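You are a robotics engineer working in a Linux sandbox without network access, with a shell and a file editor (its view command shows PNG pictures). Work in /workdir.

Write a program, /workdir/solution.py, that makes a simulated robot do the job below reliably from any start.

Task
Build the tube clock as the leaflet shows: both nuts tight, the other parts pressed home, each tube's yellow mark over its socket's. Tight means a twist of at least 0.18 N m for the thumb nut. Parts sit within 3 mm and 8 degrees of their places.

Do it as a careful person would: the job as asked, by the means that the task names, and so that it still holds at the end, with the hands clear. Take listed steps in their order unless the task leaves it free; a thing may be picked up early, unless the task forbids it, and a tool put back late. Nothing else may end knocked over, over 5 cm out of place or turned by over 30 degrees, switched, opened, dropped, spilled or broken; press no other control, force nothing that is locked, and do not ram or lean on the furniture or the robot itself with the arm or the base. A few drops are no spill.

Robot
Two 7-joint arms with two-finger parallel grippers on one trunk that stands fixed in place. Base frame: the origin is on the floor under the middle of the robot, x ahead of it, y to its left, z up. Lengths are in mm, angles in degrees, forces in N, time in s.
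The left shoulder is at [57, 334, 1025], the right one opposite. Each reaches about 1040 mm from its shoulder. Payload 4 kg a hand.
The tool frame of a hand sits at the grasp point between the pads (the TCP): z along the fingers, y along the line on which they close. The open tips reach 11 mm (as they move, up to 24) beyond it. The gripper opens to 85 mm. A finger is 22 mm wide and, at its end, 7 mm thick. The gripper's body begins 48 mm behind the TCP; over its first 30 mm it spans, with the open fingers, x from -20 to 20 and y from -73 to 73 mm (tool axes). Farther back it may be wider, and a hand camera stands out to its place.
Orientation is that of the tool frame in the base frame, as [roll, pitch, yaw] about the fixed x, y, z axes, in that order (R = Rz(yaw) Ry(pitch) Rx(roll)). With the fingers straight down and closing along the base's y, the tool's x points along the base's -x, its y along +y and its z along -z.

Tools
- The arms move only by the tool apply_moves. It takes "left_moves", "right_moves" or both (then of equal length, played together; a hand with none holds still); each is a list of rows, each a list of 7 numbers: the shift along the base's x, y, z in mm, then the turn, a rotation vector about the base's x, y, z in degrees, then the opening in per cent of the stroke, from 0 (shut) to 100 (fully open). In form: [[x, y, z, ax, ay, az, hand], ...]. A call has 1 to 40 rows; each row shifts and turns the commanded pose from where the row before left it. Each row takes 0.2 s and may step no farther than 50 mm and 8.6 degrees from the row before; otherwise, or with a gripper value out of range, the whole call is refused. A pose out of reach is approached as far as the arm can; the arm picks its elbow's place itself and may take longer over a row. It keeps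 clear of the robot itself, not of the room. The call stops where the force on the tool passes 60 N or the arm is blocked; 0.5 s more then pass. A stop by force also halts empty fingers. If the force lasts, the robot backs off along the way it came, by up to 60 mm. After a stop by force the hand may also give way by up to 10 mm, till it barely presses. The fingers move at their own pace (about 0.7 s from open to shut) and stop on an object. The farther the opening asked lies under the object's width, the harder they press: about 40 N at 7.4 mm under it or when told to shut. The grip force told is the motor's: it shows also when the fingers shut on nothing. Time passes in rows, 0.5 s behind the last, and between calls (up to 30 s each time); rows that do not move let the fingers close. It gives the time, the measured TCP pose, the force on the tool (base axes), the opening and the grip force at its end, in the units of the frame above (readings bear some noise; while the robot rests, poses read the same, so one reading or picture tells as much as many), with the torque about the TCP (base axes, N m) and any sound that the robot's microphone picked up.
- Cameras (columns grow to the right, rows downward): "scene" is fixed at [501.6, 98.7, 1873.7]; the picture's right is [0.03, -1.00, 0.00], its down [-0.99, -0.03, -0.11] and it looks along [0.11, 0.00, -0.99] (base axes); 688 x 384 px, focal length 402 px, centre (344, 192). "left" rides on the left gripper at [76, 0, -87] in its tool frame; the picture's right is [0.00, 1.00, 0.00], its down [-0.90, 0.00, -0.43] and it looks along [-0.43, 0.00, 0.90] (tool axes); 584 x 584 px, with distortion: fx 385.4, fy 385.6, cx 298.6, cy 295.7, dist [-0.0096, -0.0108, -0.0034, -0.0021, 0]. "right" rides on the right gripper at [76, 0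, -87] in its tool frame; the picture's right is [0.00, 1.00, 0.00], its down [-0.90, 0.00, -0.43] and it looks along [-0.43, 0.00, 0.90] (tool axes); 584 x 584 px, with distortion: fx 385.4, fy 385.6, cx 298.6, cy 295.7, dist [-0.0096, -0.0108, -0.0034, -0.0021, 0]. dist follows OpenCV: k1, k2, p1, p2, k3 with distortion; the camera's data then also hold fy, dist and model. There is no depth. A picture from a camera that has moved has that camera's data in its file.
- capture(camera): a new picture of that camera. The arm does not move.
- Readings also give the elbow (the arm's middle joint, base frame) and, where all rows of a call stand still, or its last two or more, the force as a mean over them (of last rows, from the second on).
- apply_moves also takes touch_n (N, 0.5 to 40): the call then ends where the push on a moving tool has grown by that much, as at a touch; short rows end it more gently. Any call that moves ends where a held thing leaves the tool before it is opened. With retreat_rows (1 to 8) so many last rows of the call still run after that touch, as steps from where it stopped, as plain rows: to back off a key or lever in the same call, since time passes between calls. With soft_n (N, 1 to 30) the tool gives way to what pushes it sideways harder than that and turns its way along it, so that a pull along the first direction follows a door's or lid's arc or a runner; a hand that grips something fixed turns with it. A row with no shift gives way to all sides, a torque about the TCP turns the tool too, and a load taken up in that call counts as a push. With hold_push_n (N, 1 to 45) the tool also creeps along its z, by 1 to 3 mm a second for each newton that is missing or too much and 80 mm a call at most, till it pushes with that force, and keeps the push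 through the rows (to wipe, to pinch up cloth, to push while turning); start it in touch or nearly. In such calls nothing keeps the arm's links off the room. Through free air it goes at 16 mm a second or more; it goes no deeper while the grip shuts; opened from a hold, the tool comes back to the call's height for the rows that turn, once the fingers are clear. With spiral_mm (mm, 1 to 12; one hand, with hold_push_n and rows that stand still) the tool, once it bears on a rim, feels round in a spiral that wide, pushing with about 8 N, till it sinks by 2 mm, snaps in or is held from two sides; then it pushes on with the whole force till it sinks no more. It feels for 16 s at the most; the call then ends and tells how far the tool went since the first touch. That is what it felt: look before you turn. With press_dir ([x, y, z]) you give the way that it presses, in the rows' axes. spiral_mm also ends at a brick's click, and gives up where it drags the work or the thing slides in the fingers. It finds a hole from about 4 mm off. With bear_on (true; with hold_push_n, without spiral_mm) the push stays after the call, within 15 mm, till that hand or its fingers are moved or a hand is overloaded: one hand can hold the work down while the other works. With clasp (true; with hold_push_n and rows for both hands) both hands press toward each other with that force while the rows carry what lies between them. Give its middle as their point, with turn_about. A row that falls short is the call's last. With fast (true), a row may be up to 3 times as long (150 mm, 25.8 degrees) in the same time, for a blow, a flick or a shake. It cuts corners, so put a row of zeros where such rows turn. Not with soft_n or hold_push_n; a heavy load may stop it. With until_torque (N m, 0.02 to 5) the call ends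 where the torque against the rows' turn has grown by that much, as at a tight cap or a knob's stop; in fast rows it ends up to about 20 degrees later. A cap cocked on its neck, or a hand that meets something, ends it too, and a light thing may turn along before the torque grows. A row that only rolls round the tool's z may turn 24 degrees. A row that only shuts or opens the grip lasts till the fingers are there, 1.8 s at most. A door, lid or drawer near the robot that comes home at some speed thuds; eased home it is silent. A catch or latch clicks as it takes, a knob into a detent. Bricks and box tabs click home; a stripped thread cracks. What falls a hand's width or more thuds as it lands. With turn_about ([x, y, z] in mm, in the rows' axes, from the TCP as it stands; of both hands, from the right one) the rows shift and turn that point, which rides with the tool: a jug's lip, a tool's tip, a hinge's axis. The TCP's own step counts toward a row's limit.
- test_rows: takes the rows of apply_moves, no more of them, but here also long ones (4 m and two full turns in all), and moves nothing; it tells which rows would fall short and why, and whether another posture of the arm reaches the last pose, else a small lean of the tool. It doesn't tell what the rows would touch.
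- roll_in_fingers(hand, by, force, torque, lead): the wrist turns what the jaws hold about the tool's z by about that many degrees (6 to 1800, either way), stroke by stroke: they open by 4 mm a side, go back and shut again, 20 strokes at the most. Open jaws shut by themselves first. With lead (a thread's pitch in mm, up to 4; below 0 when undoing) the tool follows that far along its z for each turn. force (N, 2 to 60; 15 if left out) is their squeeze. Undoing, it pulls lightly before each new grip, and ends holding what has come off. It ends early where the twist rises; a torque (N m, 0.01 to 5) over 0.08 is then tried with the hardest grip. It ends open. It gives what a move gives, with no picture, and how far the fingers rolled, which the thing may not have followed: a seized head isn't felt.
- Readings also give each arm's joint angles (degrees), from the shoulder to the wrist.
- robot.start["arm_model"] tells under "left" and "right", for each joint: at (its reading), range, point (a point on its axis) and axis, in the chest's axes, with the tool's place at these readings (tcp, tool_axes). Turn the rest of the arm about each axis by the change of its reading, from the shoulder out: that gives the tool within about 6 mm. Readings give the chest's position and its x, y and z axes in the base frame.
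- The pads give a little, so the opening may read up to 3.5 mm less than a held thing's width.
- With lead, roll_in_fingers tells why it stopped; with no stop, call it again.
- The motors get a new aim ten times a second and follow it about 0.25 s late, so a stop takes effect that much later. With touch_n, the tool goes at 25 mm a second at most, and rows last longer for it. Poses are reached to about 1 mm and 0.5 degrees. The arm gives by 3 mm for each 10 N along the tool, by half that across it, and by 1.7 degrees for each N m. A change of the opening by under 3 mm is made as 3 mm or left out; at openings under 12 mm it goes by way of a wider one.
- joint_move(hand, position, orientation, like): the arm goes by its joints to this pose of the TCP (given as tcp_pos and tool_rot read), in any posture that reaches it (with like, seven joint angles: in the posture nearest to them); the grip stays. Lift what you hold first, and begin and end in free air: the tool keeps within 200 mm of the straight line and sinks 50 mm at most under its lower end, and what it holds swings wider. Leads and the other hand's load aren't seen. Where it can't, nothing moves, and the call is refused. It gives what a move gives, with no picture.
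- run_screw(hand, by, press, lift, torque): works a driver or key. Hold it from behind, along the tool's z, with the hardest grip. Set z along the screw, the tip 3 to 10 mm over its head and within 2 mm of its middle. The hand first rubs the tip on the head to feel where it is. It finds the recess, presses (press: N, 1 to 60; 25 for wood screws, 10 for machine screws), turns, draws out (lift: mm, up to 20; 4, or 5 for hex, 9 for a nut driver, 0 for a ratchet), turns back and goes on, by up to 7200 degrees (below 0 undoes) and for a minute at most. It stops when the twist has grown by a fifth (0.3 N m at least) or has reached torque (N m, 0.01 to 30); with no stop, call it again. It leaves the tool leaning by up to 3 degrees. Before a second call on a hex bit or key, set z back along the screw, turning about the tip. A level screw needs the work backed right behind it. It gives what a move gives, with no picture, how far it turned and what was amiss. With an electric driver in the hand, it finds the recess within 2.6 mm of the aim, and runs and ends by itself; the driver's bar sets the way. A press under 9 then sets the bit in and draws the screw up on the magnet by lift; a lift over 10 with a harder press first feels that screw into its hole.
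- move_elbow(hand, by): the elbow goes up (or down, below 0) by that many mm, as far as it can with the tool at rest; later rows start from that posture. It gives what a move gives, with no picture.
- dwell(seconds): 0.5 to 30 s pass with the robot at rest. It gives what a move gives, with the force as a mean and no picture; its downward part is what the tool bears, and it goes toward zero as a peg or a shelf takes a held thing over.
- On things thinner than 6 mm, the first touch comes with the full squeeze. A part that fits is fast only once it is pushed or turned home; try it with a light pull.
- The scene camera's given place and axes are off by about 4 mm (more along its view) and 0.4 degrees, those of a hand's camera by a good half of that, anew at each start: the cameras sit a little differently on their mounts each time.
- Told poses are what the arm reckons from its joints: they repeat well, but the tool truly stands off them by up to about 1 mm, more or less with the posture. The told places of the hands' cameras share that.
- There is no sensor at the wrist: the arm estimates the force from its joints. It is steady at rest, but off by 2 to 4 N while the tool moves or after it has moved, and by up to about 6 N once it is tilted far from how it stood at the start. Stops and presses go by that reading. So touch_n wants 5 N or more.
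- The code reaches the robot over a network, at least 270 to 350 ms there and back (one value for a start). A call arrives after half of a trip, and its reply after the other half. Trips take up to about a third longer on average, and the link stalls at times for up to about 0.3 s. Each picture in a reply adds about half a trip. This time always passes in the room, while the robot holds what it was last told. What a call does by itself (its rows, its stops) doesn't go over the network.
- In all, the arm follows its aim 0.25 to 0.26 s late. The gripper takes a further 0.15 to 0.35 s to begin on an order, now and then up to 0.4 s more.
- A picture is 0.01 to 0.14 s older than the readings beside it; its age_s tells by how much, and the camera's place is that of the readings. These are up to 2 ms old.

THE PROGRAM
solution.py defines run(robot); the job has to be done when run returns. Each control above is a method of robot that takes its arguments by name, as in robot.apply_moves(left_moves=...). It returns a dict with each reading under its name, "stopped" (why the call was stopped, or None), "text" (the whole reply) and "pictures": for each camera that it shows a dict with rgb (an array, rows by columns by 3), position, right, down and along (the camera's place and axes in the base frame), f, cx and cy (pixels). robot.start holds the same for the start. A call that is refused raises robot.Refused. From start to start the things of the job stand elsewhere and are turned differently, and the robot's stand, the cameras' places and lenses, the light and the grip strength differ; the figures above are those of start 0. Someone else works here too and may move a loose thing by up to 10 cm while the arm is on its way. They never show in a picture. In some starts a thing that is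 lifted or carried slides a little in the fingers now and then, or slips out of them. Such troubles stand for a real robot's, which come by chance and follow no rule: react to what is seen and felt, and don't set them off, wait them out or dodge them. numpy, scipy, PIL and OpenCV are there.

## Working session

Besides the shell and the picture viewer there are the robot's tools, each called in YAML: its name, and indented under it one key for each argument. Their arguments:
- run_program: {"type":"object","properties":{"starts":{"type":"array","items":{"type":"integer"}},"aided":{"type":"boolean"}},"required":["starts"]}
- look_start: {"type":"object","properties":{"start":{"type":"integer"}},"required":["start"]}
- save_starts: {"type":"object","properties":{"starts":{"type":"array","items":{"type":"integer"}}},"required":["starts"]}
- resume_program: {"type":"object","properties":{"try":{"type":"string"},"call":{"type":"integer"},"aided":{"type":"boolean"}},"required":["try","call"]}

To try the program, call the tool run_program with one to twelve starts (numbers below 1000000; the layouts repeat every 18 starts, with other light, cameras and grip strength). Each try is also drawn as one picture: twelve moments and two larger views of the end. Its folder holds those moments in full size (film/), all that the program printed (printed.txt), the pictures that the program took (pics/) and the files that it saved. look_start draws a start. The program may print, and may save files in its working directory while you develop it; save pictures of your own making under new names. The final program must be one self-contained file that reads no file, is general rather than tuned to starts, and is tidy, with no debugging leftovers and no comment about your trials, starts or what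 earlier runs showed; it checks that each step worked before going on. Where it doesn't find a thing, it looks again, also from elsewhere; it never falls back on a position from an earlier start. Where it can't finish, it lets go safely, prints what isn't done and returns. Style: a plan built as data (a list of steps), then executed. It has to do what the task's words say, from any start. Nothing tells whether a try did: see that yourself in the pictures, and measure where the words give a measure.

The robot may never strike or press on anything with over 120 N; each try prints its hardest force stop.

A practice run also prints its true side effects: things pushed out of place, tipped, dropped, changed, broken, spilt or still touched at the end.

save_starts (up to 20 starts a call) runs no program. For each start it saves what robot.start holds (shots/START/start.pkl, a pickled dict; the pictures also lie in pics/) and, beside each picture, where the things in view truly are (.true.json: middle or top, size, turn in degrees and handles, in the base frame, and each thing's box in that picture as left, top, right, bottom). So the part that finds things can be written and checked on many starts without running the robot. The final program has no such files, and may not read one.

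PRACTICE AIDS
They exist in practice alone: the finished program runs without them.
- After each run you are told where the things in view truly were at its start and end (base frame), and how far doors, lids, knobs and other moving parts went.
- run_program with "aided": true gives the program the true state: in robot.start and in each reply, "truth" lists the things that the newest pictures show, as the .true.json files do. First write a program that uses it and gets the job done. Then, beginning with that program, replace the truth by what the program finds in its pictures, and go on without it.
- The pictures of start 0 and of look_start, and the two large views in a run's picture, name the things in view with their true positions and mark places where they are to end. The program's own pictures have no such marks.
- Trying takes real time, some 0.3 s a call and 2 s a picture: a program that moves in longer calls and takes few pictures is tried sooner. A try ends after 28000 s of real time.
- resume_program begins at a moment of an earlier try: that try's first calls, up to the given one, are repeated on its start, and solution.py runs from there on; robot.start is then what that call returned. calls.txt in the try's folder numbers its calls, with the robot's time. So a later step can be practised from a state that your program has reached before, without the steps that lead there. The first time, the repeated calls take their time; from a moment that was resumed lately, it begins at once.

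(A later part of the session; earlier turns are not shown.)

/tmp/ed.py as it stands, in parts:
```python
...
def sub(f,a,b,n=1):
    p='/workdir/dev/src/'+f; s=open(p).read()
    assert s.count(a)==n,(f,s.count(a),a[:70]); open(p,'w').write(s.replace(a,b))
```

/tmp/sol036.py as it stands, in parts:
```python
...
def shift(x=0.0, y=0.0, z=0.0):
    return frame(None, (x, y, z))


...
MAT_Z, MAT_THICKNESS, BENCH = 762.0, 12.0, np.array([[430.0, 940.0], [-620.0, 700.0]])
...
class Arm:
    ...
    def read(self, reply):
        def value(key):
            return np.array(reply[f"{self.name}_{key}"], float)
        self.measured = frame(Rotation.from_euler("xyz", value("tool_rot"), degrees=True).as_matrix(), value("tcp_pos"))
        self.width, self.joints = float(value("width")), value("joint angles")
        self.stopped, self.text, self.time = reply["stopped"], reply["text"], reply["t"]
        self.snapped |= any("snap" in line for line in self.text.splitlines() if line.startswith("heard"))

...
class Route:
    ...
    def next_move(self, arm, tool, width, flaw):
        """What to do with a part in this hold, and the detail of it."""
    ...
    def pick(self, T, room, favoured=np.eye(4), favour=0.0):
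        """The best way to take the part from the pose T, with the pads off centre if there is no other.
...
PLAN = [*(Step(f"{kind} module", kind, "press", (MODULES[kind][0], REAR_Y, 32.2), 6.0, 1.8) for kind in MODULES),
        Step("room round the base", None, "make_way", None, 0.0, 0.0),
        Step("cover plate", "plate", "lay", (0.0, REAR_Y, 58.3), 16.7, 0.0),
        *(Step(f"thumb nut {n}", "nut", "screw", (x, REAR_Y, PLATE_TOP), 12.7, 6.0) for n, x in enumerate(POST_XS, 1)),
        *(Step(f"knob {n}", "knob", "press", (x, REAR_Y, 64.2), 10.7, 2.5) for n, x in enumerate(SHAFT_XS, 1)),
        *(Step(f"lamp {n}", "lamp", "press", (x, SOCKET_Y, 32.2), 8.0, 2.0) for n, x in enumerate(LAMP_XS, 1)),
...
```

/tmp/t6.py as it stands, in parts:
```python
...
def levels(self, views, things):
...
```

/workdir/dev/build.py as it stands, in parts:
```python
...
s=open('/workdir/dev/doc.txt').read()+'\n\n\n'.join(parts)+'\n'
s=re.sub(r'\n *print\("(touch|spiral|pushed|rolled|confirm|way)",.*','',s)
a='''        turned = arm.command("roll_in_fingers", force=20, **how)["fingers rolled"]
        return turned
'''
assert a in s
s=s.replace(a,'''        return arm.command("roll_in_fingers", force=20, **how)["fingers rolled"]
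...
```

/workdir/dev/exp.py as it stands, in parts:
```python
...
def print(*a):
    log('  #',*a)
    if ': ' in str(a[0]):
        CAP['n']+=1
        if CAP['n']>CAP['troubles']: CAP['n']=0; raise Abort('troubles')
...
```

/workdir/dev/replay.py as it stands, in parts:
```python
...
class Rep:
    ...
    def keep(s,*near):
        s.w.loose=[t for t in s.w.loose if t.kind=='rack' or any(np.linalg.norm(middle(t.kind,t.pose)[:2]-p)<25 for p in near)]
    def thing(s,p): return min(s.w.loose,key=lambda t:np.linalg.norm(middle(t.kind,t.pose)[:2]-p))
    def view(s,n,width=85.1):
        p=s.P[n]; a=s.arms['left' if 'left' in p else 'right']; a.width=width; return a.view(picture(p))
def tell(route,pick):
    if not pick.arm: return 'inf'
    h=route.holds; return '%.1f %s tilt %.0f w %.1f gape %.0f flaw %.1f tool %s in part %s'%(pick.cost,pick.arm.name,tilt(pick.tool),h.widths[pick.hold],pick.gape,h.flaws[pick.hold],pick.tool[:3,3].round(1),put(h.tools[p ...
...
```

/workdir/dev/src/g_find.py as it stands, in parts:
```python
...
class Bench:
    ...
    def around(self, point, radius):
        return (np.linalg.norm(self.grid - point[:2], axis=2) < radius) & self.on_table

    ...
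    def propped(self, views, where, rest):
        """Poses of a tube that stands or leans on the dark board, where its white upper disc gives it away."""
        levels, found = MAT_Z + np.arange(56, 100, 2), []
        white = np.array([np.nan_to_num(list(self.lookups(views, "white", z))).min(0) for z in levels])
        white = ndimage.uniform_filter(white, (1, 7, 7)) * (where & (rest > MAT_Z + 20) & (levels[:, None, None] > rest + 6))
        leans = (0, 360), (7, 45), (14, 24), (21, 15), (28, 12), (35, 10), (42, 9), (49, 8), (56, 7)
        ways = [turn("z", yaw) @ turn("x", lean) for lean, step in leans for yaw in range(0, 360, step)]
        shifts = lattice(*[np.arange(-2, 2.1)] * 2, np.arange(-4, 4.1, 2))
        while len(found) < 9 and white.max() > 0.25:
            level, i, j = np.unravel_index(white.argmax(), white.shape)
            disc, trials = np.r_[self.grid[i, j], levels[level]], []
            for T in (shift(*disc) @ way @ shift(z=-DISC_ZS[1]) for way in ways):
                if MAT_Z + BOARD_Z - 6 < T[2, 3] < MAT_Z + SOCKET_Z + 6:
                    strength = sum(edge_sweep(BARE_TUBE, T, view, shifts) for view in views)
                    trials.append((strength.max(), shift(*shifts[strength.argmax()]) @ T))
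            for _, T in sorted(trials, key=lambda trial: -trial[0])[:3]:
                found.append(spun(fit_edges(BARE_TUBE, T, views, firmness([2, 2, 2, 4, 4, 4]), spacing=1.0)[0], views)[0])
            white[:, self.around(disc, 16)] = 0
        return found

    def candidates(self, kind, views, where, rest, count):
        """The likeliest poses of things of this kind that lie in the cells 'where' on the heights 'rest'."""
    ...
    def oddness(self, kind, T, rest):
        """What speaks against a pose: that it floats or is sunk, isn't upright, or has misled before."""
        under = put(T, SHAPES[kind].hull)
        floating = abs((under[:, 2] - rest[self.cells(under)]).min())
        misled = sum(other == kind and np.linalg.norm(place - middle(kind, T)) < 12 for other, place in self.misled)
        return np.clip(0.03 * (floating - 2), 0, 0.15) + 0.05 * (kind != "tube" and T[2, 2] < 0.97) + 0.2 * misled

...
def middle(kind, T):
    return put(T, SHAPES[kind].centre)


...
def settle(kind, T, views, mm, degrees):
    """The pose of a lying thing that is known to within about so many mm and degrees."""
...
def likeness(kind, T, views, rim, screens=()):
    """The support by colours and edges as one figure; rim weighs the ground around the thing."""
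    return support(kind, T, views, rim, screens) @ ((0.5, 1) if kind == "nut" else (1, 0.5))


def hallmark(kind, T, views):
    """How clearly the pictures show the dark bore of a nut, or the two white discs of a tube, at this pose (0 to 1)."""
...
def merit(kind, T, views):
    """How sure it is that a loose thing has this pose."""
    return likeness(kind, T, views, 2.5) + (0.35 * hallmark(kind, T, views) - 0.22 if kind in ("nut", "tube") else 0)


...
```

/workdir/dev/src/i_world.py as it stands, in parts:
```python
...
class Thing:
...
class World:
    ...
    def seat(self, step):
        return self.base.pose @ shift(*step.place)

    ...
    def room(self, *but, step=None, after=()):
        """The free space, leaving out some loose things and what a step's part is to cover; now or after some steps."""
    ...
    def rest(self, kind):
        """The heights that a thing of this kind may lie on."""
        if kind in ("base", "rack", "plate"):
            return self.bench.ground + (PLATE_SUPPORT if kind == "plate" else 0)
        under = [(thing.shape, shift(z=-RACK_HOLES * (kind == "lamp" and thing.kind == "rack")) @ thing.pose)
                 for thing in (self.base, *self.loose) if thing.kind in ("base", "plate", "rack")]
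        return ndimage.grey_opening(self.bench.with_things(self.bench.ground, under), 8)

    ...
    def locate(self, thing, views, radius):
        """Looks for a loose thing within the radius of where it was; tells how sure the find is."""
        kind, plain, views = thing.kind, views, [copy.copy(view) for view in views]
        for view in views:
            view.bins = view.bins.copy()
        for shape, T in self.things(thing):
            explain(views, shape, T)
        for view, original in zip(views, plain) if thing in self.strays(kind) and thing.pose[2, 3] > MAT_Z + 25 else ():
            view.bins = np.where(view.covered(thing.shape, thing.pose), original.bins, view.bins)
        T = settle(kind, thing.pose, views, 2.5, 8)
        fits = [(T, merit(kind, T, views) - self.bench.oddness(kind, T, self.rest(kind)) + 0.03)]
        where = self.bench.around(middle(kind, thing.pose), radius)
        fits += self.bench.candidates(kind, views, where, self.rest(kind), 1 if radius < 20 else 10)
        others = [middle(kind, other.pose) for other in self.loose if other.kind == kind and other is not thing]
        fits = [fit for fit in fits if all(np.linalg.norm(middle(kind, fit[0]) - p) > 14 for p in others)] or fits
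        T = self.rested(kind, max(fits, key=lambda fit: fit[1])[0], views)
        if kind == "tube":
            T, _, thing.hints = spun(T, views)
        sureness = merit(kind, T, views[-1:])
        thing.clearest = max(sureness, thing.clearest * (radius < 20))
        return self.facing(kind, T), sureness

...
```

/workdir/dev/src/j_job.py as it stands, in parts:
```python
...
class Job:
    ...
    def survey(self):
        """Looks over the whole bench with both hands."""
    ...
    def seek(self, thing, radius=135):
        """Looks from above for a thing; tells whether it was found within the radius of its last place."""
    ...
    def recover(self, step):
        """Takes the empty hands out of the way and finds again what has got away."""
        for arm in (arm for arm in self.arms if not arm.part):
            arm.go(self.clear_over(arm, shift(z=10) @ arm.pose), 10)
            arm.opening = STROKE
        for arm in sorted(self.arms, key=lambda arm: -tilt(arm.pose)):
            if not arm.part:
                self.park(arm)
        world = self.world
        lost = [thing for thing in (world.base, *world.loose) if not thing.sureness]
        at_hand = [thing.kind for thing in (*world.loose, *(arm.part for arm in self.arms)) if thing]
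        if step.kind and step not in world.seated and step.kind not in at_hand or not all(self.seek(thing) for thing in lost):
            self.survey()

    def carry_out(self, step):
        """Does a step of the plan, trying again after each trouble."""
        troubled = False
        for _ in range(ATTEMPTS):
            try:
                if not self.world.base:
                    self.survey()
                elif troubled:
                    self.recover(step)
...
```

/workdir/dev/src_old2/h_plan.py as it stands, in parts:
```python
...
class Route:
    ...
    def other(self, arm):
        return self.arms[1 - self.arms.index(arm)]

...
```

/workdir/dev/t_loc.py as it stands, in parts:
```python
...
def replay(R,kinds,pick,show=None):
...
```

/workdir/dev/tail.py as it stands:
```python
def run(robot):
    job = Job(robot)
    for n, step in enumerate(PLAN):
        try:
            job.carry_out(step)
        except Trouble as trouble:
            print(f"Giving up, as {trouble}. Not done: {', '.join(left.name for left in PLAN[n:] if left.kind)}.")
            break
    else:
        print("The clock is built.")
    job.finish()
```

```bash
cd /workdir; python3 - <<'E'
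exec(open('/tmp/ed.py').read())
sub('g_find.py','''    return likeness(kind, T, views, 2.5) + (0.35 * hallmark(kind, T, views) - 0.22 if kind in ("nut", "tube") else 0)
''','''    if kind not in ("nut", "tube"):
        return likeness(kind, T, views, 2.5)
    on_board = kind == "tube" and middle(kind, T)[2] > MAT_Z + 50
    return likeness(kind, T, views, 2.5) + 0.35 * hallmark(kind, T, views) - 0.22 + 0.08 * on_board
''')
sub('i_world.py','''        T = settle(kind, thing.pose, views, 2.5, 8)
        fits = [(T, merit(kind, T, views) - self.bench.oddness(kind, T, self.rest(kind)) + 0.03)]
        where = self.bench.around(middle(kind, thing.pose), radius)
        fits += self.bench.candidates(kind, views, where, self.rest(kind), 1 if radius < 20 else 10)
        others = [middle(kind, other.pose) for other in self.loose if other.kind == kind and other is not thing]
''','''        rest, where = self.rest(kind), self.bench.around(middle(kind, thing.pose), radius)
        leads = [settle(kind, thing.pose, views, 2.5, 8)]
        if kind == "tube":
            leads += self.bench.propped(views, self.bench.around(middle(kind, thing.pose), max(radius, 30)), rest)
        fits = [(T, merit(kind, T, views) - self.bench.oddness(kind, T, rest) + 0.03) for T in leads]
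        fits += self.bench.candidates(kind, views, where, rest, 1 if radius < 20 else 10)
        others = [middle(kind, other.pose) for other in self.loose if other.kind == kind and other is not thing]
        others += [middle(kind, self.seat(step)) for step in self.seated if step.kind == kind]
''')
sub('g_find.py','''        levels, found = MAT_Z + np.arange(56, 100, 2), []
        white''','''        levels, found, where = MAT_Z + np.arange(56, 100, 2), [], where & (rest > MAT_Z + 20)
        if not where.any():
            return found
        white''')
sub('g_find.py','''(where & (rest > MAT_Z + 20) & (levels[:, None, None] > rest + 6))''','''(where & (levels[:, None, None] > rest + 6))''')
sub('j_job.py','''        lost = [thing for thing in (world.base, *world.loose) if not thing.sureness]
        at_hand = [thing.kind for thing in (*world.loose, *(arm.part for arm in self.arms)) if thing]
        if step.kind and step not in world.seated and step.kind not in at_hand or not all(self.seek(thing) for thing in lost):
            self.survey()
''','''        lost = [thing for thing in (world.base, *world.loose) if not thing.sureness]
        if self.lacking(step) or not all(self.seek(thing) for thing in lost):
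            self.survey()
        for x in (-64, 64) if step.kind != "plate" else ():
            stray = Thing(step.kind, world.base.pose @ shift(x), 0.0)
            if self.lacking(step) and self.seek(stray):
                world.loose.append(stray)

    def lacking(self, step):
        """Whether the step needs a part, and none is known."""
        at_hand = [thing.kind for thing in (*self.world.loose, *(arm.part for arm in self.arms)) if thing]
        return step.kind and step not in self.world.seated and step.kind not in at_hand
''')
E
cat > /tmp/r96.py <<'E'
exec(open('/workdir/dev/replay.py').read())
r=Rep('036_start96',12); w=r.w; r.keep((594,375),(512,384),(575,145),(731,275))
route=r.job.route(PLAN[12]); ims=[]
t=Thing('tube',w.seat(PLAN[12])); w.loose.append(t); t0=time.time(); vs=[r.view(n) for n in [430,432]]
t.pose,t.sureness=w.locate(t,vs,135); print(where(t),'%.0fs'%(time.time()-t0)); route=r.job.route(PLAN[12]); p=route.pick(t.pose,w.room(t)); print(tell(route,p))
if p.arm: print(route.next_move(p.arm,route.holds.tools[p.hold],route.holds.widths[p.hold],route.holds.flaws[p.hold])[0])
t0=time.time(); t.pose,t.sureness=w.locate(t,vs[:1],8); print(where(t),'%.0fs'%(time.time()-t0))
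t0=time.time(); t.pose,t.sureness=w.locate(t,vs,8); print(where(t),'%.0fs'%(time.time()-t0))
w.loose.remove(t); t=Thing('tube',w.base.pose@shift(-64),0.0); t.pose,t.sureness=w.locate(t,vs,135); print(where(t))
E
timeout 200 python3 -u /tmp/r96.py
```

```text
tube [655.6 125.5 827. ] tilt 14 axis 1 mark [-0.97  0.01  0.25] s 0.63 10s
3.0 left tilt 14 w 18.0 gape 16 flaw 0.0 tool [662.3 125.6 852.6] in part [ 0.   0.  37.5]
seat
tube [655.3 125.3 827.9] tilt 14 axis -2 mark [-0.97 -0.01  0.25] s 0.74 2s
tube [655.6 125.5 827. ] tilt 14 axis 1 mark [-0.97  0.01  0.25] s 0.74 3s
tube [655.6 125.5 827. ] tilt 14 axis 1 mark [-0.97  0.01  0.25] s 0.62
```

```bash
cd /workdir; sed -n 85,330p dev/src/h_plan.py
```

```text
        return cost


# ---------------------------------------------------------------- ways to hold a part

ROUND, STANDING = ("nut", "knob", "lamp"), (*MODULES, "nut", "knob")
SHAKY, PLATE_ROLLS = 5.0, range(-40, 41, 5)
LEANS = (*ALL_ROUND, -22.5, -7.5, 7.5, 22.5)
FINE_LEANS = (*ALL_ROUND, *(a + b for a in (0, 180) for b in (-26, -20, -7.5, 7.5, 20, 26)))


def grips(kind):
    """Where pads can hold a kind: turns about its z, width, half length and z span of the faces, aims and bites."""
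    if kind in MODULES:
        _, length, width, _ = MODULES[kind]
        return [(turns, 2 * across, along, (0, 10), [5, 8], np.arange(-2.5, 8))
                for turns, across, along in (((0, 180), width, length), ((90, 270), length, width))]
    return {"plate": [((0, 180), 48, 30, (0, 4), [2], (1.5, 4, 6, 8, 10))],
            "nut": [(ALL_ROUND, NUT_WIDTH, 0, (5, 15), [10], (0, 2, 4, 6, 7.5))],
            "knob": [(ALL_ROUND, 21, 0, (0, 15.5), [8], (-1.5, -0.7, 0.5, 2.5, 4, 5.5, 8))],
            "lamp": [(ALL_ROUND, 11.2, 0, (8, 50), [24, 32, 40], (3.5, 10))],
            "tube": [(ALL_ROUND, 20.2, 0, (8, 19), [9, 13.5, 18], (3.5, 6, 8)),
                     (ALL_ROUND, 18, 0, (19, 59), [34, 41, 48], (3.5, 6, 8, 12)),
                     ((0, 180), 6, 5, (1, 8), [-5, -7], (3, 6)), ((90, 270), 11, 3, (1, 8), [-5, -7], (3, 6))]}[kind]


def grip_flaw(kind, tool, width, half, span):
    """What speaks against a hold whose pads close along the part's y: little of the faces held, or off centre."""
    def on_pad(xs, zs):
        faces = lattice(xs, [0], zs)
        x, _, z = put(inv(tool), faces).T
        return faces, np.minimum(11 - np.abs(x), 18.75 - np.abs(z - tip_depth(width) + 18.75))
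    on_peg = kind == "tube" and span[0] < 8
    if kind == "tube" and width < 20 and on_pad((-10, 0, 10) if on_peg else [0], np.arange(8, 19.1))[1].max() > -1.9:
        return np.inf
    faces, inside = on_pad(np.arange(-half, half + 0.1), np.arange(span[0] + 0.5, span[1]))
    held = np.clip(inside / (2 if half else 5), 0, 1)
    height = span[1] - span[0]
    enough = held.sum() / (height * min(20 if kind == "plate" else 15, 2 * half) if half else min(0.75 * height, 18))
    if enough < 0.3:
        return np.inf
    return 3 * max(1 - enough, 0) + 0.12 * abs(held @ faces[:, 0] / held.sum()) + 1.5 * on_peg


def makeshift_grips():
    """Holds askew or off centre, only good for putting a fallen plate back on its supports: tool, width and flaw."""
    for roll, along, lean, bite in lattice(PLATE_ROLLS, (-45, -22, 0, 22, 45), range(-30, 31, 15), (1, 3, 6)):
        across, drop = 48 * np.cos(np.radians(roll)), 48 * abs(np.sin(np.radians(roll)))
        width, flaw = round(across + drop / 12), 2 * SHAKY + abs(roll) / 10 + abs(along) / 5 + 2 / bite
        lower_edge = shift(along, 0, 2) @ turn("x", roll) @ shift(z=-drop / 2)
        if drop / np.cos(np.radians(lean)) + bite < 34:
            yield lower_edge @ turn("y", 180 + lean) @ shift(z=bite - tip_depth(width)), width, flaw


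class Holds:
    """The ways to hold a kind of part: the tool's poses in its frame, with the widths and what speaks against them."""

    def __init__(self, kind):
        hull, table = Solid(SHAPES[kind].corners, "", False), []
        for turns, width, half, span, aims, bites in grips(kind):
            fingers, body = hand_points(round(width))
            behind = np.vstack([fingers[fingers[:, 2] < tip_depth(width) - 40], body])
            for lean, aim, bite in itertools.product(FINE_LEANS if kind in MODULES else LEANS, aims, bites):
                tool = shift(z=aim) @ turn("y", 180 + lean) @ shift(z=bite - tip_depth(width))
                flaw = grip_flaw(kind, tool, width, half, span)
                if np.isfinite(flaw) and hull.distance(put(tool, behind)).min() > 2:
                    table += [(turn("z", spin) @ tool, width, flaw, len(table)) for spin in turns]
        for bite, aside, roll in itertools.product((4, 6), (-5, 0, 5), (-90, 90)) if kind == "tube" else ():
            end_to_end = shift(z=35) @ turn("y", 90) @ turn("z", roll) @ shift(aside, 0, bite - tip_depth(70))
            table += [(turn("z", spin) @ end_to_end, 70, 3.0 + abs(aside) / 5, len(table)) for spin in ALL_ROUND]
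        for above, side in itertools.product((1.0, 3.8), (-90, 90)) if kind == "tube" else ():
            pinch = shift(z=13.5) @ turn("y", side) @ shift(z=-above - tip_depth(20))
            table += [(turn("z", spin) @ pinch, 20.2, SHAKY + above, len(table)) for spin in ALL_ROUND]
        for tool, width, flaw in makeshift_grips() if kind == "plate" else ():
            table += [(turn("z", spin) @ tool, width, flaw, len(table)) for spin in (0, 180)]
        self.tools, self.widths, self.flaws, self.families = map(np.array, zip(*table))


HOLDS = functools.lru_cache(None)(Holds)


def downward(yaw=0.0, lean=0.0):
    """The tool pointing down, with its camera towards the yaw and its fingers leaning that way."""
    return turn("z", yaw) @ turn("y", -lean) @ frame(np.diag([1.0, -1, -1]))


def tilt(poses):
    """How far the tool is from pointing straight down, in degrees."""
    return np.degrees(np.arccos(np.clip(-poses[..., 2, 2], -1, 1)))


def reach_cost(arm, room, poses, widths, gape, steepest):
    """What speaks against working at these poses with the fingers that much wider than the widths."""
    cost = np.where(tilt(poses) > steepest, np.inf, arm.strain(poses) + (tilt(poses) / 35) ** 2)
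    for width in np.unique(widths):
        some = np.flatnonzero(np.isfinite(cost) & (widths == width))
        cost[some] += room.crowding(poses[some], width, width + gape)
    return cost


def levelled(kind, T):
    """The pose of a round part, turned a little about its axis so that one of its holds closes level."""
    if kind not in (*ROUND, "tube") or abs(T[2, 2]) > 0.995:
        return T
    return T @ turn("z", (np.degrees(np.arctan2(T[2, 1], T[2, 0])) + 7.5) % 15 - 7.5)


def best(costs, count):
    order = np.argsort(costs)[:count]
    return order[np.isfinite(costs[order])]


def resting(kind):
    """The attitudes in which a part stays put or rocks upright, with its lowest point on the mat or the plate's supports."""
    on_side = [turn("x", 90) @ turn("z", roll) for roll in range(45, 316, 15)]
    on_end = [np.eye(4), turn("x", 180), *(turn("x", 25) @ turn("z", spin) for spin in ALL_ROUND)]
    rolls, level = (PLATE_ROLLS, PLATE_SUPPORT) if kind == "plate" else ((0, 90, 180, 270), 0)
    ways = {"nut": on_end, "knob": on_end, "lamp": on_side, "tube": on_side}.get(kind) or [turn("x", roll) for roll in rolls]
    return np.array([shift(z=level - put(way, SHAPES[kind].corners)[:, 2].min()) @ way for way in ways])


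def laying(ways, tools, widths, least):
    """For each hold and each resting attitude, what speaks against laying the part down that way."""
    ups = ways[:, 2, :3] @ tools[:, :3, :3]
    clear = tools[:, :3, 3] @ ways[:, 2, :3].T + ways[:, 2, 3]
    for width in np.unique(widths):
        middles, halves = map(np.vstack, zip(hand_boxes(width), hand_boxes(min(width + GAPE, STROKE))))
        some = widths == width
        clear[some] += (ups[some] @ middles.T - np.abs(ups[some]) @ halves.T).min(-1)
    slant = np.degrees(np.arccos(np.clip(-ups[..., 2], -1, 1)))
    return np.where((clear > least) & (slant < 53), (slant / 45) ** 2, np.inf)


def anyhow(arm):
    """An attitude in which to lay the held part down: one that it rests in, or else the one with the least fall."""
    ways = resting(arm.part.kind)
    costs = laying(ways, inv(arm.grasp)[None], np.array([arm.held]), -1.0)[0]
    if np.isfinite(costs).any():
        return ways[costs.argmin()]
    points = np.vstack([arm.part.shape.corners, put(inv(arm.grasp), np.vstack(hand_points(round(arm.held))))])
    ways = [downward(0, lean) @ frame(arm.grasp[:3, :3]) for lean in range(-50, 51, 10)]
    ways = [shift(z=-put(way, points)[:, 2].min()) @ way for way in ways]
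    return min(ways, key=lambda way: middle(arm.part.kind, way)[2])


Pick = collections.namedtuple("Pick", "cost arm hold tool gape")


class Route:
    """The cheapest way for a part to its seat: straight there, from hand to hand, or laid down and taken anew.
    A part that is taken early has to be laid down."""

    HAND_OVER, SET_DOWN, DETOUR, PUT_BACK, OFF_CENTRE = 4.0, 4.5, 13.0, 80.0, 20.0

    def __init__(self, arms, kind, goal, room, supports, laid=0, early=False):
        self.arms, self.kind, self.goal, self.room, self.holds = arms, kind, goal, room, HOLDS(kind)
        self.barred = np.inf if early else 0.0
        holds, seats, self.ways = self.holds, {}, resting(kind)
        for arm in arms:
            costs = self.seating(arm, goal @ holds.tools, holds.widths)
            if kind in ROUND:
                costs = np.array(ndimage.minimum(costs, holds.families, holds.families))
            seats[arm] = costs + holds.flaws ** 2
        lying = laying(self.ways, holds.tools, holds.widths, 0.8)
        self.anew = np.full(len(self.ways), self.PUT_BACK if kind == "plate" else self.DETOUR * (1 + laid))
        self.upright = {arm: (lying[:, 0] + holds.flaws + seats[arm]).min() for arm in arms}
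        if kind in STANDING:
            standing = self.ways[:, 2, 2] > 0.9
            self.anew[standing] = self.SET_DOWN * (1 + laid) + min(self.upright.values()) + 20 * (1 - self.ways[standing, 2, 2])
        self.onward = {}
        for arm in arms:
            detour = (lying + self.anew).min(1)
            if kind == "plate" and supports is not None:
                detour += arm.strain(supports @ self.ways[lying.argmin(1)] @ holds.tools)
            self.onward[arm] = holds.flaws + np.minimum(seats[arm] + self.barred, detour)

    def seating(self, arm, poses, widths):
        cost = reach_cost(arm, self.room, poses, widths, RELEASE, 4 if self.kind == "nut" else 48)
        cost += arm.strain(shift(z=25) @ poses) / 4
        if self.kind == "tube":
            eyes = unit((poses[:, :3, :3] @ MOUNT[:3, 3] + poses[:, :3, 3] - self.goal[:3, 3]) @ self.goal[:3, :2])
            cost += np.clip(eyes[:, 1] + 0.55, 0, 0.7) + 3 * (widths > 19)
        return cost

    def seat_now(self, arm, tool, width):
        """The cost of seating the part from this hold, and its turn about its own z in the seat."""
        spins = np.array([turn("z", spin) for spin in (range(0, 360, 10) if self.kind in ROUND else [0])])
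        costs = self.seating(arm, self.goal @ spins @ tool, np.full(len(spins), width))
        return costs.min(), spins[costs.argmin()]

    def passing(self, tool, width, some, least=1.5):
        """What speaks against passing the part from this hold to each of some holds of the table."""
        tools, widths = self.holds.tools[some], self.holds.widths[some]
        facing = -tools[:, :3, 2] @ tool[:3, 2]
        apart = np.where((facing > -0.35) & (widths < 60), 99.0, 0.0)
        for other in np.unique(widths):
            for gape in (0, GAPE):
                left = np.flatnonzero((widths == other) & (apart > least))
                if len(left):
                    gaps = hands_apart(tool, min(width + gape, STROKE), tools[left], other + gape)
                    apart[left] = np.minimum(apart[left], gaps)
        cost = self.HAND_OVER + 0.3 * np.clip(8 - apart, 0, None) + 4 * np.clip(-facing, 0, None)
        return np.where(apart > least, cost, np.inf)

    def hand_over(self, arm, tool, width, twice=False, limit=np.inf):
        """The cost from here on if the other hand takes the part, and the hold in which it does."""
        holds, onward = self.holds, self.onward[arm.partner]
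        useful = np.where(onward < min(limit - self.HAND_OVER, self.DETOUR), onward, np.inf)
        some = np.flatnonzero(holds.flaws < 0.6)[::11] if twice else best(useful, 400 if self.kind == "tube" else 1500)
        costs = self.passing(tool, width, some) + (holds.flaws[some] if twice else onward[some])
        if twice:
            some, costs = some[best(costs, 50)], costs[best(costs, 50)]
            for n, k in enumerate(some):
                costs[n] += self.hand_over(arm.partner, holds.tools[k], holds.widths[k], limit=limit - costs[n])[0]
                limit = min(limit, costs[n])
        return (costs.min(), some[costs.argmin()]) if len(some) else (np.inf, None)

    def next_move(self, arm, tool, width, flaw):
        """What to do with a part in this hold, and the detail of it."""
        seating, spin = self.seat_now(arm, tool, width)
        lying = laying(self.ways, tool[None], np.array([width]), -1.0)[0] + self.anew
        moves = [(seating + flaw ** 2 + self.barred, "seat", spin), (lying.min(), "lay down", self.ways[lying.argmin()])]
        for twice in (False, True) if flaw < SHAKY else ():
            cost, hold = self.hand_over(arm, tool, width, twice, min(move[0] for move in moves))
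            moves.append((cost, "pass", hold))
        cost, move, detail = min(moves, key=lambda move: move[0])
        return (move, detail) if np.isfinite(cost) else ("lay down", anyhow(arm))

    def pick(self, T, room, favoured=np.eye(4), favour=0.0):
        """The best way to take the part from the pose T, with the pads off centre if there is no other.
        The more favour, the nearer it keeps to a favoured tool pose."""
        def cheapest(aside):
            poses = levelled(self.kind, T) @ self.holds.tools @ shift(aside)
            extra = favour * np.linalg.norm((poses - favoured) / (1, 1, 1, 50), axis=(1, 2))
            return self.choose(poses, room, extra + self.OFF_CENTRE * bool(aside))
        pick = cheapest(0)
        return pick if pick.arm else min(map(cheapest, (-4.5, 4.5)), key=lambda pick: pick.cost)

    def choose(self, poses, room, extra):
        """The best of the table's holds at these tool poses, each with some extra cost."""
        holds, found = self.holds, (np.inf, None, None)
        extra += 6 * np.abs(poses[:, 2, 1]) * (self.kind in (*ROUND, "tube"))
        for miss in room.misses:
            near = np.linalg.norm((poses - miss) @ (0, 0, 20, 1), axis=1) < 9
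            extra += 4 * (near & (np.abs(poses[:, :3, 1] @ miss[:3, 1]) > 0.9))
        gapes = {arm: np.array([reach_cost(arm, room, poses, holds.widths, gape, 62) + price
```

```bash
cd /workdir; python3 dev/build.py; awk 'length>130' solution.py; python3 -c "
import solution as s; print(len(s.PLAN))"; python3 -m pyflakes solution.py 2>/dev/null | head; diff /tmp/sol036.py solution.py | head -150; cp solution.py dev/final_037.py; rm -rf dev/src_037; cp -r dev/src dev/src_037
```

```text
unused def press
unused def lay
unused def screw
130199 2395 lines; longest 130 prints 3
17
955a956,977
>     def propped(self, views, where, rest):
>         """Poses of a tube that stands or leans on the dark board, where its white upper disc gives it away."""
>         levels, found, where = MAT_Z + np.arange(56, 100, 2), [], where & (rest > MAT_Z + 20)
>         if not where.any():
>             return found
>         white = np.array([np.nan_to_num(list(self.lookups(views, "white", z))).min(0) for z in levels])
>         white = ndimage.uniform_filter(white, (1, 7, 7)) * (where & (levels[:, None, None] > rest + 6))
>         leans = (0, 360), (7, 45), (14, 24), (21, 15), (28, 12), (35, 10), (42, 9), (49, 8), (56, 7)
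>         ways = [turn("z", yaw) @ turn("x", lean) for lean, step in leans for yaw in range(0, 360, step)]
>         shifts = lattice(*[np.arange(-2, 2.1)] * 2, np.arange(-4, 4.1, 2))
>         while len(found) < 9 and white.max() > 0.25:
>             level, i, j = np.unravel_index(white.argmax(), white.shape)
>             disc, trials = np.r_[self.grid[i, j], levels[level]], []
>             for T in (shift(*disc) @ way @ shift(z=-DISC_ZS[1]) for way in ways):
>                 if MAT_Z + BOARD_Z - 6 < T[2, 3] < MAT_Z + SOCKET_Z + 6:
>                     strength = sum(edge_sweep(BARE_TUBE, T, view, shifts) for view in views)
>                     trials.append((strength.max(), shift(*shifts[strength.argmax()]) @ T))
>             for _, T in sorted(trials, key=lambda trial: -trial[0])[:3]:
>                 found.append(spun(fit_edges(BARE_TUBE, T, views, firmness([2, 2, 2, 4, 4, 4]), spacing=1.0)[0], views)[0])
>             white[:, self.around(disc, 16)] = 0
>         return found
> 
1079c1101,1104
<     return likeness(kind, T, views, 2.5) + (0.35 * hallmark(kind, T, views) - 0.22 if kind in ("nut", "tube") else 0)
---
>     if kind not in ("nut", "tube"):
>         return likeness(kind, T, views, 2.5)
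>     on_board = kind == "tube" and middle(kind, T)[2] > MAT_Z + 50
>     return likeness(kind, T, views, 2.5) + 0.35 * hallmark(kind, T, views) - 0.22 + 0.08 * on_board
1138a1164,1166
>     if kind in MODULES:
>         ways = np.array([T, T @ turn("z", 180)])
>         T = ways[(LOOKS[kind].scores(ways, views, 0.3) + (0.08, 0)).argmax()]
1646,1647c1674,1675
<     def fixed(self, thing):
<         """Notes that a thing doesn't come away: if it stands in a seat of its kind, it is pressed home there."""
---
>     def home_of(self, thing):
>         """The step in whose seat a thing stands, and the right way round; or None."""
1650,1655c1678,1689
<                 spin = turn("z", heading(inv(self.seat(step)) @ thing.pose))
<                 if small(gap(self.seat(step) @ spin, thing.pose), 3, 8):
<                     self.seated[step] = spin if thing.kind in ROUND else np.eye(4)
<                     self.fast.add(step)
<                     return self.rebuild()
<         self.loose.append(thing)
---
>                 spin = heading(inv(self.seat(step)) @ thing.pose)
>                 if small(gap(self.seat(step) @ turn("z", spin), thing.pose), 3, 8) and (thing.kind in ROUND or abs(spin) < 60):
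>                     return step
> 
>     def fixed(self, thing):
>         """Notes that a thing doesn't come away: if it stands in a seat of its kind, it is pressed home there."""
>         step = self.home_of(thing)
>         if not step:
>             return self.loose.append(thing)
>         self.seated[step] = turn("z", heading(inv(self.seat(step)) @ thing.pose) * (thing.kind in ROUND))
>         self.fast.add(step)
>         self.rebuild()
1730,1733c1764,1769
<         T = settle(kind, thing.pose, views, 2.5, 8)
<         fits = [(T, merit(kind, T, views) - self.bench.oddness(kind, T, self.rest(kind)) + 0.03)]
<         where = self.bench.around(middle(kind, thing.pose), radius)
<         fits += self.bench.candidates(kind, views, where, self.rest(kind), 1 if radius < 20 else 10)
---
>         rest, where = self.rest(kind), self.bench.around(middle(kind, thing.pose), radius)
>         leads = [settle(kind, thing.pose, views, 2.5, 8)]
>         if kind == "tube":
>             leads += self.bench.propped(views, self.bench.around(middle(kind, thing.pose), max(radius, 30)), rest)
>         fits = [(T, merit(kind, T, views) - self.bench.oddness(kind, T, rest) + 0.03) for T in leads]
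>         fits += self.bench.candidates(kind, views, where, rest, 1 if radius < 20 else 10)
1734a1771
>         others += [middle(kind, self.seat(step)) for step in self.seated if step.kind == kind]
2006c2043,2044
<         lifted = arm.go(arm.within_reach(shift(z=30) @ start), 8, **{"touch_n": 7} if stray else {})
---
>         pull = {"touch_n": 7 if world.home_of(thing) else 13} if stray else {}
>         lifted = arm.go(arm.within_reach(shift(z=30) @ start), 8, **pull)
2091a2130,2131
>         if not small(gap(arm.pose @ arm.grasp, spot), 80, 90):
>             raise Trouble(f"the {part.kind} lies the other way round in the fingers")
2309,2310c2349
<         at_hand = [thing.kind for thing in (*world.loose, *(arm.part for arm in self.arms)) if thing]
<         if step.kind and step not in world.seated and step.kind not in at_hand or not all(self.seek(thing) for thing in lost):
---
>         if self.lacking(step) or not all(self.seek(thing) for thing in lost):
2311a2351,2359
>         for x in (-64, 64) if step.kind != "plate" else ():
>             stray = Thing(step.kind, world.base.pose @ shift(x), 0.0)
>             if self.lacking(step) and self.seek(stray):
>                 world.loose.append(stray)
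> 
>     def lacking(self, step):
>         """Whether the step needs a part, and none is known."""
>         at_hand = [thing.kind for thing in (*self.world.loose, *(arm.part for arm in self.arms)) if thing]
>         return step.kind and step not in self.world.seated and step.kind not in at_hand
```

run_program:
  starts: [111,114,99,101,102,103]

```text
start 111: the program ran to its end; ended at 1919 s after 776 calls; force stops 0; side effects: none; picture: runs/037_start111/film.png
truly, at the start (base frame, mm): cover plate middle [767.0, -270.0, 776.0], turned -90.0 degrees; driver module middle [848.0, -15.0, 757.0], turned -80.0 degrees; timer module middle [696.0, -165.0, 769.0], turned 124.0 degrees; power module middle [577.0, -350.0, 773.0], turned 145.0 degrees; thumb nut middle [658.0, -251.0, 769.0], turned -67.0 degrees; setting knob middle [604.0, -9.0, 770.0], turned -114.0 degrees; colon lamp middle [612.0, 214.0, 793.0], turned -90.0 degrees; thumb nut middle [612.0, -164.0, 769.0], turned 162.0 degrees; setting knob middle [600.0, -120.0, 770.0], turned -131.0 degrees; colon lamp middle [682.0, 214.0, 793.0], turned -90.0 degrees; number tube middle [710.0, 421.0, 768.0], turned 66.0 degrees; number tube middle [822.0, 133.0, 768.0], turned 22.0 degrees; number tube middle [573.0, 156.0, 772.0], turned 27.0 degrees; number tube middle [738.0, 240.0, 772.0], turned -66.0 degrees; number tube middle [622.0, 44.0, 772.0], turned -44.0 degrees; number tube middle [584.0, 399.0, 772.0], turned 105.0 degrees
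truly, at the end (base frame, mm): cover plate middle [727.0, -1.0, 822.0], turned -91.0 degrees; driver module middle [727.0, 61.0, 802.0], turned -90.0 degrees; timer module middle [727.0, -2.0, 802.0], turned -90.0 degrees; power module middle [726.0, -65.0, 805.0], turned -90.0 degrees; thumb nut middle [726.0, -110.0, 832.0], turned 122.0 degrees; setting knob middle [727.0, -33.0, 835.0], turned -135.0 degrees; colon lamp middle [670.0, 43.0, 821.0], turned -173.0 degrees; thumb nut middle [728.0, 106.0, 832.0], turned -160.0 degrees; setting knob middle [727.0, 29.0, 835.0], turned 178.0 degrees; colon lamp middle [670.0, -45.0, 821.0], turned -61.0 degrees; number tube middle [670.0, -16.0, 829.0], turned -91.0 degrees; number tube middle [669.0, -104.0, 829.0], turned -90.0 degrees; number tube middle [671.0, 101.0, 829.0], turned -88.0 degrees; number tube middle [670.0, 13.0, 829.0], turned -90.0 degrees; number tube middle [670.0, 72.0, 829.0], turned -89.0 degrees; number tube middle [669.0, -75.0, 829.0], turned -91.0 degrees
truly, parts that move: blue press top turns from 0 (shut) to 20 (open) degrees: 0 at the start, 0 to 0 on the way, 0 at the end
1306 s, tube 2: the tube isn't where it was
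The clock is built.

start 114: the program ran to its end; ended at 2600 s after 1079 calls; force stops 0; side effects: nx tube5 on the floor; picture: runs/037_start114/film.png
truly, at the start (base frame, mm): cover plate middle [717.0, -220.0, 776.0], turned -90.0 degrees; driver module middle [756.0, 90.0, 770.0], turned 37.0 degrees; timer module middle [759.0, -2.0, 769.0], turned 38.0 degrees; power module middle [633.0, -357.0, 773.0], turned -67.0 degrees; thumb nut middle [528.0, 28.0, 769.0], turned -67.0 degrees; setting knob middle [525.0, -73.0, 770.0], turned 165.0 degrees; colon lamp middle [562.0, 264.0, 793.0], turned -90.0 degrees; thumb nut middle [505.0, -194.0, 769.0], turned 3.0 degrees; setting knob middle [589.0, -112.0, 770.0], turned -102.0 degrees; colon lamp middle [632.0, 264.0, 793.0], turned -90.0 degrees; number tube middle [594.0, 375.0, 772.0], turned -170.0 degrees; number tube middle [731.0, 275.0, 772.0], turned -128.0 degrees; number tube middle [512.0, 384.0, 772.0], turned -171.0 degrees; number tube middle [708.0, 352.0, 772.0], turned 74.0 degrees; number tube middle [575.0, 144.0, 772.0], turned -22.0 degrees; number tube middle [668.0, 339.0, 772.0], turned -163.0 degrees
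truly, at the end (base frame, mm): cover plate middle [689.0, 51.0, 822.0], turned -90.0 degrees; thumb nut middle [689.0, 158.0, 832.0], turned -58.0 degrees; setting knob middle [689.0, 81.0, 835.0], turned -104.0 degrees; colon lamp middle [632.0, 94.0, 821.0], turned -42.0 degrees; thumb nut middle [689.0, -58.0, 832.0], turned -98.0 degrees; setting knob middle [689.0, 19.0, 835.0], turned -39.0 degrees; colon lamp middle [632.0, 6.0, 821.0], turned -20.0 degrees; number tube middle [632.0, -23.0, 829.0], turned -92.0 degrees; number tube middle [632.0, 153.0, 829.0], turned -88.0 degrees; number tube middle [632.0, 36.0, 829.0], turned -92.0 degrees; number tube middle [632.0, 65.0, 829.0], turned -94.0 degrees; number tube middle [412.0, 61.0, 10.0], turned 44.0 degrees; number tube middle [632.0, 124.0, 829.0], turned -93.0 degrees; blue press top middle [631.0, -443.0, 850.0], turned to 0.0 degrees (shut 0.0, open 20.0); hand gel bottle middle [631.0, -443.0, 794.0], turned 154.0 degrees
truly, parts that move: blue press top turns from 0 (shut) to 20 (open) degrees: 0 at the start, 0 to 0 on the way, 0 at the end
1291 s, tube 3: the tube has shifted in the fingers
1610 s, tube 6: the tube isn't in the right hand as it should be
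1700 s, tube 6: the tube isn't where it was
1788 s, tube 6: the tube isn't where it was
1881 s, tube 6: the tube isn't where it was
1980 s, tube 6: no tube is to be seen
2052 s, tube 6: the tube isn't where it was
2147 s, tube 6: no tube is to be seen
2235 s, tube 6: no tube is to be seen
2329 s, tube 6: no tube is to be seen
2414 s, tube 6: no tube is to be seen
2506 s, tube 6: no tube is to be seen
2592 s, tube 6: no tube is to be seen
Giving up, as the step 'tube 6' failed 12 times. Not done: tube 6.

start 99: the program ran to its end; ended at 1910 s after 708 calls; force stops 0; side effects: none; picture: runs/037_start99/film.png
truly, at the start (base frame, mm): cover plate middle [717.0, -170.0, 776.0], turned -90.0 degrees; driver module middle [531.0, 11.0, 770.0], turned 160.0 degrees; timer module middle [609.0, -331.0, 757.0], turned -168.0 degrees; power module middle [653.0, -276.0, 773.0], turned -18.0 degrees; thumb nut middle [557.0, 159.0, 769.0], turned -138.0 degrees; setting knob middle [596.0, -283.0, 770.0], turned 86.0 degrees; colon lamp middle [562.0, 314.0, 793.0], turned -90.0 degrees; thumb nut middle [511.0, -159.0, 769.0], turned -18.0 degrees; setting knob middle [544.0, -218.0, 770.0], turned -158.0 degrees; colon lamp middle [632.0, 314.0, 793.0], turned -90.0 degrees; number tube middle [598.0, 405.0, 772.0], turned -88.0 degrees; number tube middle [703.0, 351.0, 772.0], turned 120.0 degrees; number tube middle [668.0, 383.0, 772.0], turned -31.0 degrees; number tube middle [723.0, 303.0, 772.0], turned 1.0 degrees; number tube middle [568.0, 114.0, 772.0], turned 131.0 degrees; number tube middle [551.0, 269.0, 772.0], turned -150.0 degrees
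truly, at the end (base frame, mm): cover plate middle [689.0, 100.0, 822.0], turned -90.0 degrees; thumb nut middle [689.0, -8.0, 832.0], turned -79.0 degrees; setting knob middle [689.0, 69.0, 835.0], turned 75.0 degrees; colon lamp middle [632.0, 56.0, 821.0], turned 59.0 degrees; thumb nut middle [689.0, 208.0, 832.0], turned 177.0 degrees; setting knob middle [689.0, 131.0, 835.0], turned -90.0 degrees; colon lamp middle [632.0, 144.0, 821.0], turned 91.0 degrees; number tube middle [632.0, 26.0, 829.0], turned -86.0 degrees; number tube middle [632.0, 173.0, 829.0], turned -91.0 degrees; number tube middle [632.0, 202.0, 829.0], turned -92.0 degrees; number tube middle [632.0, 114.0, 829.0], turned -92.0 degrees; number tube middle [632.0, 85.0, 829.0], turned -87.0 degrees; number tube middle [632.0, -3.0, 829.0], turned -86.0 degrees; blue press top middle [631.0, -393.0, 850.0], turned to 0.0 degrees (shut 0.0, open 20.0); gel bottle cap middle [631.0, -393.0, 836.0], turned 154.0 degrees; hand gel bottle middle [631.0, -393.0, 794.0], turned 154.0 degrees
truly, parts that move: blue press top turns from 0 (shut) to 20 (open) degrees: 0 at the start, 0 to 0 on the way, 0 at the end
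1236 s, tube 2: the tube has shifted in the fingers
1757 s, tube 6: the tube isn't where it was
The clock is built.

start 101: the program ran to its end; ended at 1877 s after 683 calls; force stops 0; side effects: none; picture: runs/037_start101/film.png
truly, at the start (base frame, mm): cover plate middle [667.0, -170.0, 776.0], turned -90.0 degrees; driver module middle [516.0, -244.0, 770.0], turned 175.0 degrees; timer module middle [609.0, -307.0, 769.0], turned -39.0 degrees; power module middle [543.0, -345.0, 760.0], turned 152.0 degrees; thumb nut middle [574.0, -68.0, 769.0], turned 57.0 degrees; setting knob middle [582.0, -191.0, 770.0], turned -34.0 degrees; colon lamp middle [512.0, 314.0, 793.0], turned -90.0 degrees; thumb nut middle [493.0, -7.0, 769.0], turned 104.0 degrees; setting knob middle [598.0, -242.0, 770.0], turned 9.0 degrees; colon lamp middle [582.0, 314.0, 793.0], turned -90.0 degrees; number tube middle [667.0, 485.0, 772.0], turned -109.0 degrees; number tube middle [680.0, 333.0, 772.0], turned -118.0 degrees; number tube middle [476.0, 409.0, 772.0], turned 174.0 degrees; number tube middle [484.0, 160.0, 772.0], turned -16.0 degrees; number tube middle [536.0, 544.0, 762.0], turned -3.0 degrees; number tube middle [665.0, 431.0, 772.0], turned -15.0 degrees
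truly, at the end (base frame, mm): cover plate middle [640.0, 100.0, 822.0], turned -90.0 degrees; thumb nut middle [640.0, -8.0, 832.0], turned 88.0 degrees; setting knob middle [639.0, 131.0, 835.0], turned 149.0 degrees; colon lamp middle [582.0, 56.0, 821.0], turned 116.0 degrees; thumb nut middle [639.0, 208.0, 832.0], turned -153.0 degrees; setting knob middle [639.0, 69.0, 835.0], turned -1.0 degrees; colon lamp middle [582.0, 144.0, 821.0], turned -171.0 degrees; number tube middle [582.0, 114.0, 829.0], turned -93.0 degrees; number tube middle [582.0, 26.0, 829.0], turned -87.0 degrees; number tube middle [582.0, -3.0, 829.0], turned -86.0 degrees; number tube middle [582.0, 202.0, 829.0], turned -91.0 degrees; number tube middle [582.0, 173.0, 829.0], turned -92.0 degrees; number tube middle [582.0, 85.0, 829.0], turned -86.0 degrees; blue press top middle [581.0, -393.0, 850.0], turned to 0.0 degrees (shut 0.0, open 20.0); gel bottle cap middle [581.0, -393.0, 836.0], turned 154.0 degrees; hand gel bottle middle [581.0, -393.0, 794.0], turned 154.0 degrees
truly, parts that move: blue press top turns from 0 (shut) to 20 (open) degrees: 0 at the start, 0 to 0 on the way, 0 at the end
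1387 s, tube 4: the tube isn't where it was
1811 s, tube 6: the tube has shifted in the fingers
The clock is built.

start 102: the program ran to its end; ended at 2877 s after 1189 calls; force stops 0; side effects: nx tube3 on the floor; picture: runs/037_start102/film.png
truly, at the start (base frame, mm): cover plate middle [717.0, -220.0, 776.0], turned -90.0 degrees; driver module middle [548.0, 180.0, 770.0], turned -121.0 degrees; timer module middle [529.0, -367.0, 764.0], turned -22.0 degrees; power module middle [666.0, -155.0, 773.0], turned -97.0 degrees; thumb nut middle [512.0, 129.0, 769.0], turned -65.0 degrees; setting knob middle [530.0, -264.0, 770.0], turned 83.0 degrees; colon lamp middle [562.0, 264.0, 793.0], turned -90.0 degrees; thumb nut middle [508.0, -132.0, 769.0], turned 144.0 degrees; setting knob middle [571.0, -102.0, 770.0], turned 157.0 degrees; colon lamp middle [632.0, 264.0, 793.0], turned -90.0 degrees; number tube middle [684.0, 395.0, 772.0], turned -79.0 degrees; number tube middle [728.0, 378.0, 772.0], turned -73.0 degrees; number tube middle [505.0, 438.0, 771.0], turned 84.0 degrees; number tube middle [703.0, 239.0, 772.0], turned -42.0 degrees; number tube middle [566.0, 124.0, 772.0], turned -111.0 degrees; number tube middle [641.0, 228.0, 772.0], turned -102.0 degrees
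truly, at the end (base frame, mm): cover plate middle [689.0, 51.0, 822.0], turned -90.0 degrees; thumb nut middle [689.0, -57.0, 832.0], turned -151.0 degrees; setting knob middle [690.0, 20.0, 835.0], turned -21.0 degrees; colon lamp middle [633.0, 7.0, 821.0], turned -9.0 degrees; thumb nut middle [690.0, 159.0, 832.0], turned 158.0 degrees; setting knob middle [690.0, 82.0, 835.0], turned 136.0 degrees; colon lamp middle [633.0, 95.0, 821.0], turned 129.0 degrees; number tube middle [633.0, 124.0, 829.0], turned -94.0 degrees; number tube middle [633.0, 65.0, 829.0], turned -89.0 degrees; number tube middle [633.0, 36.0, 829.0], turned -90.0 degrees; number tube middle [633.0, 153.0, 829.0], turned -90.0 degrees; number tube middle [632.0, -23.0, 829.0], turned -91.0 degrees; blue press top middle [631.0, -443.0, 850.0], turned to 0.0 degrees (shut 0.0, open 20.0); gel bottle cap middle [631.0, -443.0, 836.0], turned 154.0 degrees; hand gel bottle middle [631.0, -443.0, 794.0], turned 154.0 degrees
truly, parts that move: blue press top turns from 0 (shut) to 20 (open) degrees: 0 at the start, 0 to 0 on the way, 0 at the end
1229 s, tube 2: the tube has shifted in the fingers
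1304 s, tube 2: the tube has shifted in the fingers
1512 s, tube 4: the tube isn't in the left hand as it should be
1648 s, tube 4: the tube has shifted in the fingers
1861 s, tube 6: no tube is to be seen
1942 s, tube 6: the tube isn't where it was
2047 s, tube 6: no tube is to be seen
2137 s, tube 6: no tube is to be seen
2228 s, tube 6: no tube is to be seen
2305 s, tube 6: the tube isn't where it was
2403 s, tube 6: no tube is to be seen
2493 s, tube 6: no tube is to be seen
2587 s, tube 6: no tube is to be seen
2682 s, tube 6: no tube is to be seen
2779 s, tube 6: no tube is to be seen
2870 s, tube 6: no tube is to be seen
Giving up, as the step 'tube 6' failed 12 times. Not done: tube 6.

start 103: the program ran to its end; ended at 1857 s after 686 calls; force stops 0; side effects: none; picture: runs/037_start103/film.png
truly, at the start (base frame, mm): cover plate middle [717.0, -220.0, 776.0], turned -90.0 degrees; driver module middle [769.0, -51.0, 767.0], turned 35.0 degrees; timer module middle [533.0, -139.0, 769.0], turned 117.0 degrees; power module middle [514.0, -375.0, 767.0], turned 82.0 degrees; thumb nut middle [547.0, 5.0, 769.0], turned -144.0 degrees; setting knob middle [622.0, -180.0, 770.0], turned -172.0 degrees; colon lamp middle [562.0, 264.0, 793.0], turned -90.0 degrees; thumb nut middle [750.0, 33.0, 769.0], turned -150.0 degrees; setting knob middle [659.0, -316.0, 770.0], turned 38.0 degrees; colon lamp middle [632.0, 264.0, 793.0], turned -90.0 degrees; number tube middle [692.0, 445.0, 772.0], turned -53.0 degrees; number tube middle [691.0, 223.0, 772.0], turned -180.0 degrees; number tube middle [592.0, 388.0, 772.0], turned 0.0 degrees; number tube middle [735.0, 318.0, 772.0], turned 106.0 degrees; number tube middle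 [519.0, 77.0, 772.0], turned -179.0 degrees; number tube middle [700.0, 341.0, 772.0], turned 91.0 degrees
truly, at the end (base frame, mm): cover plate middle [690.0, 51.0, 822.0], turned -90.0 degrees; driver module middle [690.0, 113.0, 802.0], turned -90.0 degrees; timer module middle [690.0, 50.0, 802.0], turned -90.0 degrees; power module middle [690.0, -13.0, 805.0], turned -90.0 degrees; thumb nut middle [689.0, 158.0, 832.0], turned -120.0 degrees; setting knob middle [690.0, 81.0, 835.0], turned -165.0 degrees; colon lamp middle [633.0, 94.0, 821.0], turned 158.0 degrees; thumb nut middle [690.0, -58.0, 832.0], turned -41.0 degrees; setting knob middle [690.0, 19.0, 835.0], turned 74.0 degrees; colon lamp middle [633.0, 6.0, 821.0], turned 51.0 degrees; number tube middle [633.0, 123.0, 829.0], turned -94.0 degrees; number tube middle [633.0, 64.0, 829.0], turned -90.0 degrees; number tube middle [633.0, -53.0, 829.0], turned -89.0 degrees; number tube middle [633.0, -24.0, 829.0], turned -86.0 degrees; number tube middle [632.0, 152.0, 829.0], turned -89.0 degrees; number tube middle [633.0, 35.0, 829.0], turned -90.0 degrees
truly, parts that move: blue press top turns from 0 (shut) to 20 (open) degrees: 0 at the start, 0 to 0 on the way, 0 at the end
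1310 s, tube 3: the tube isn't in the left hand as it should be
The clock is built.
```

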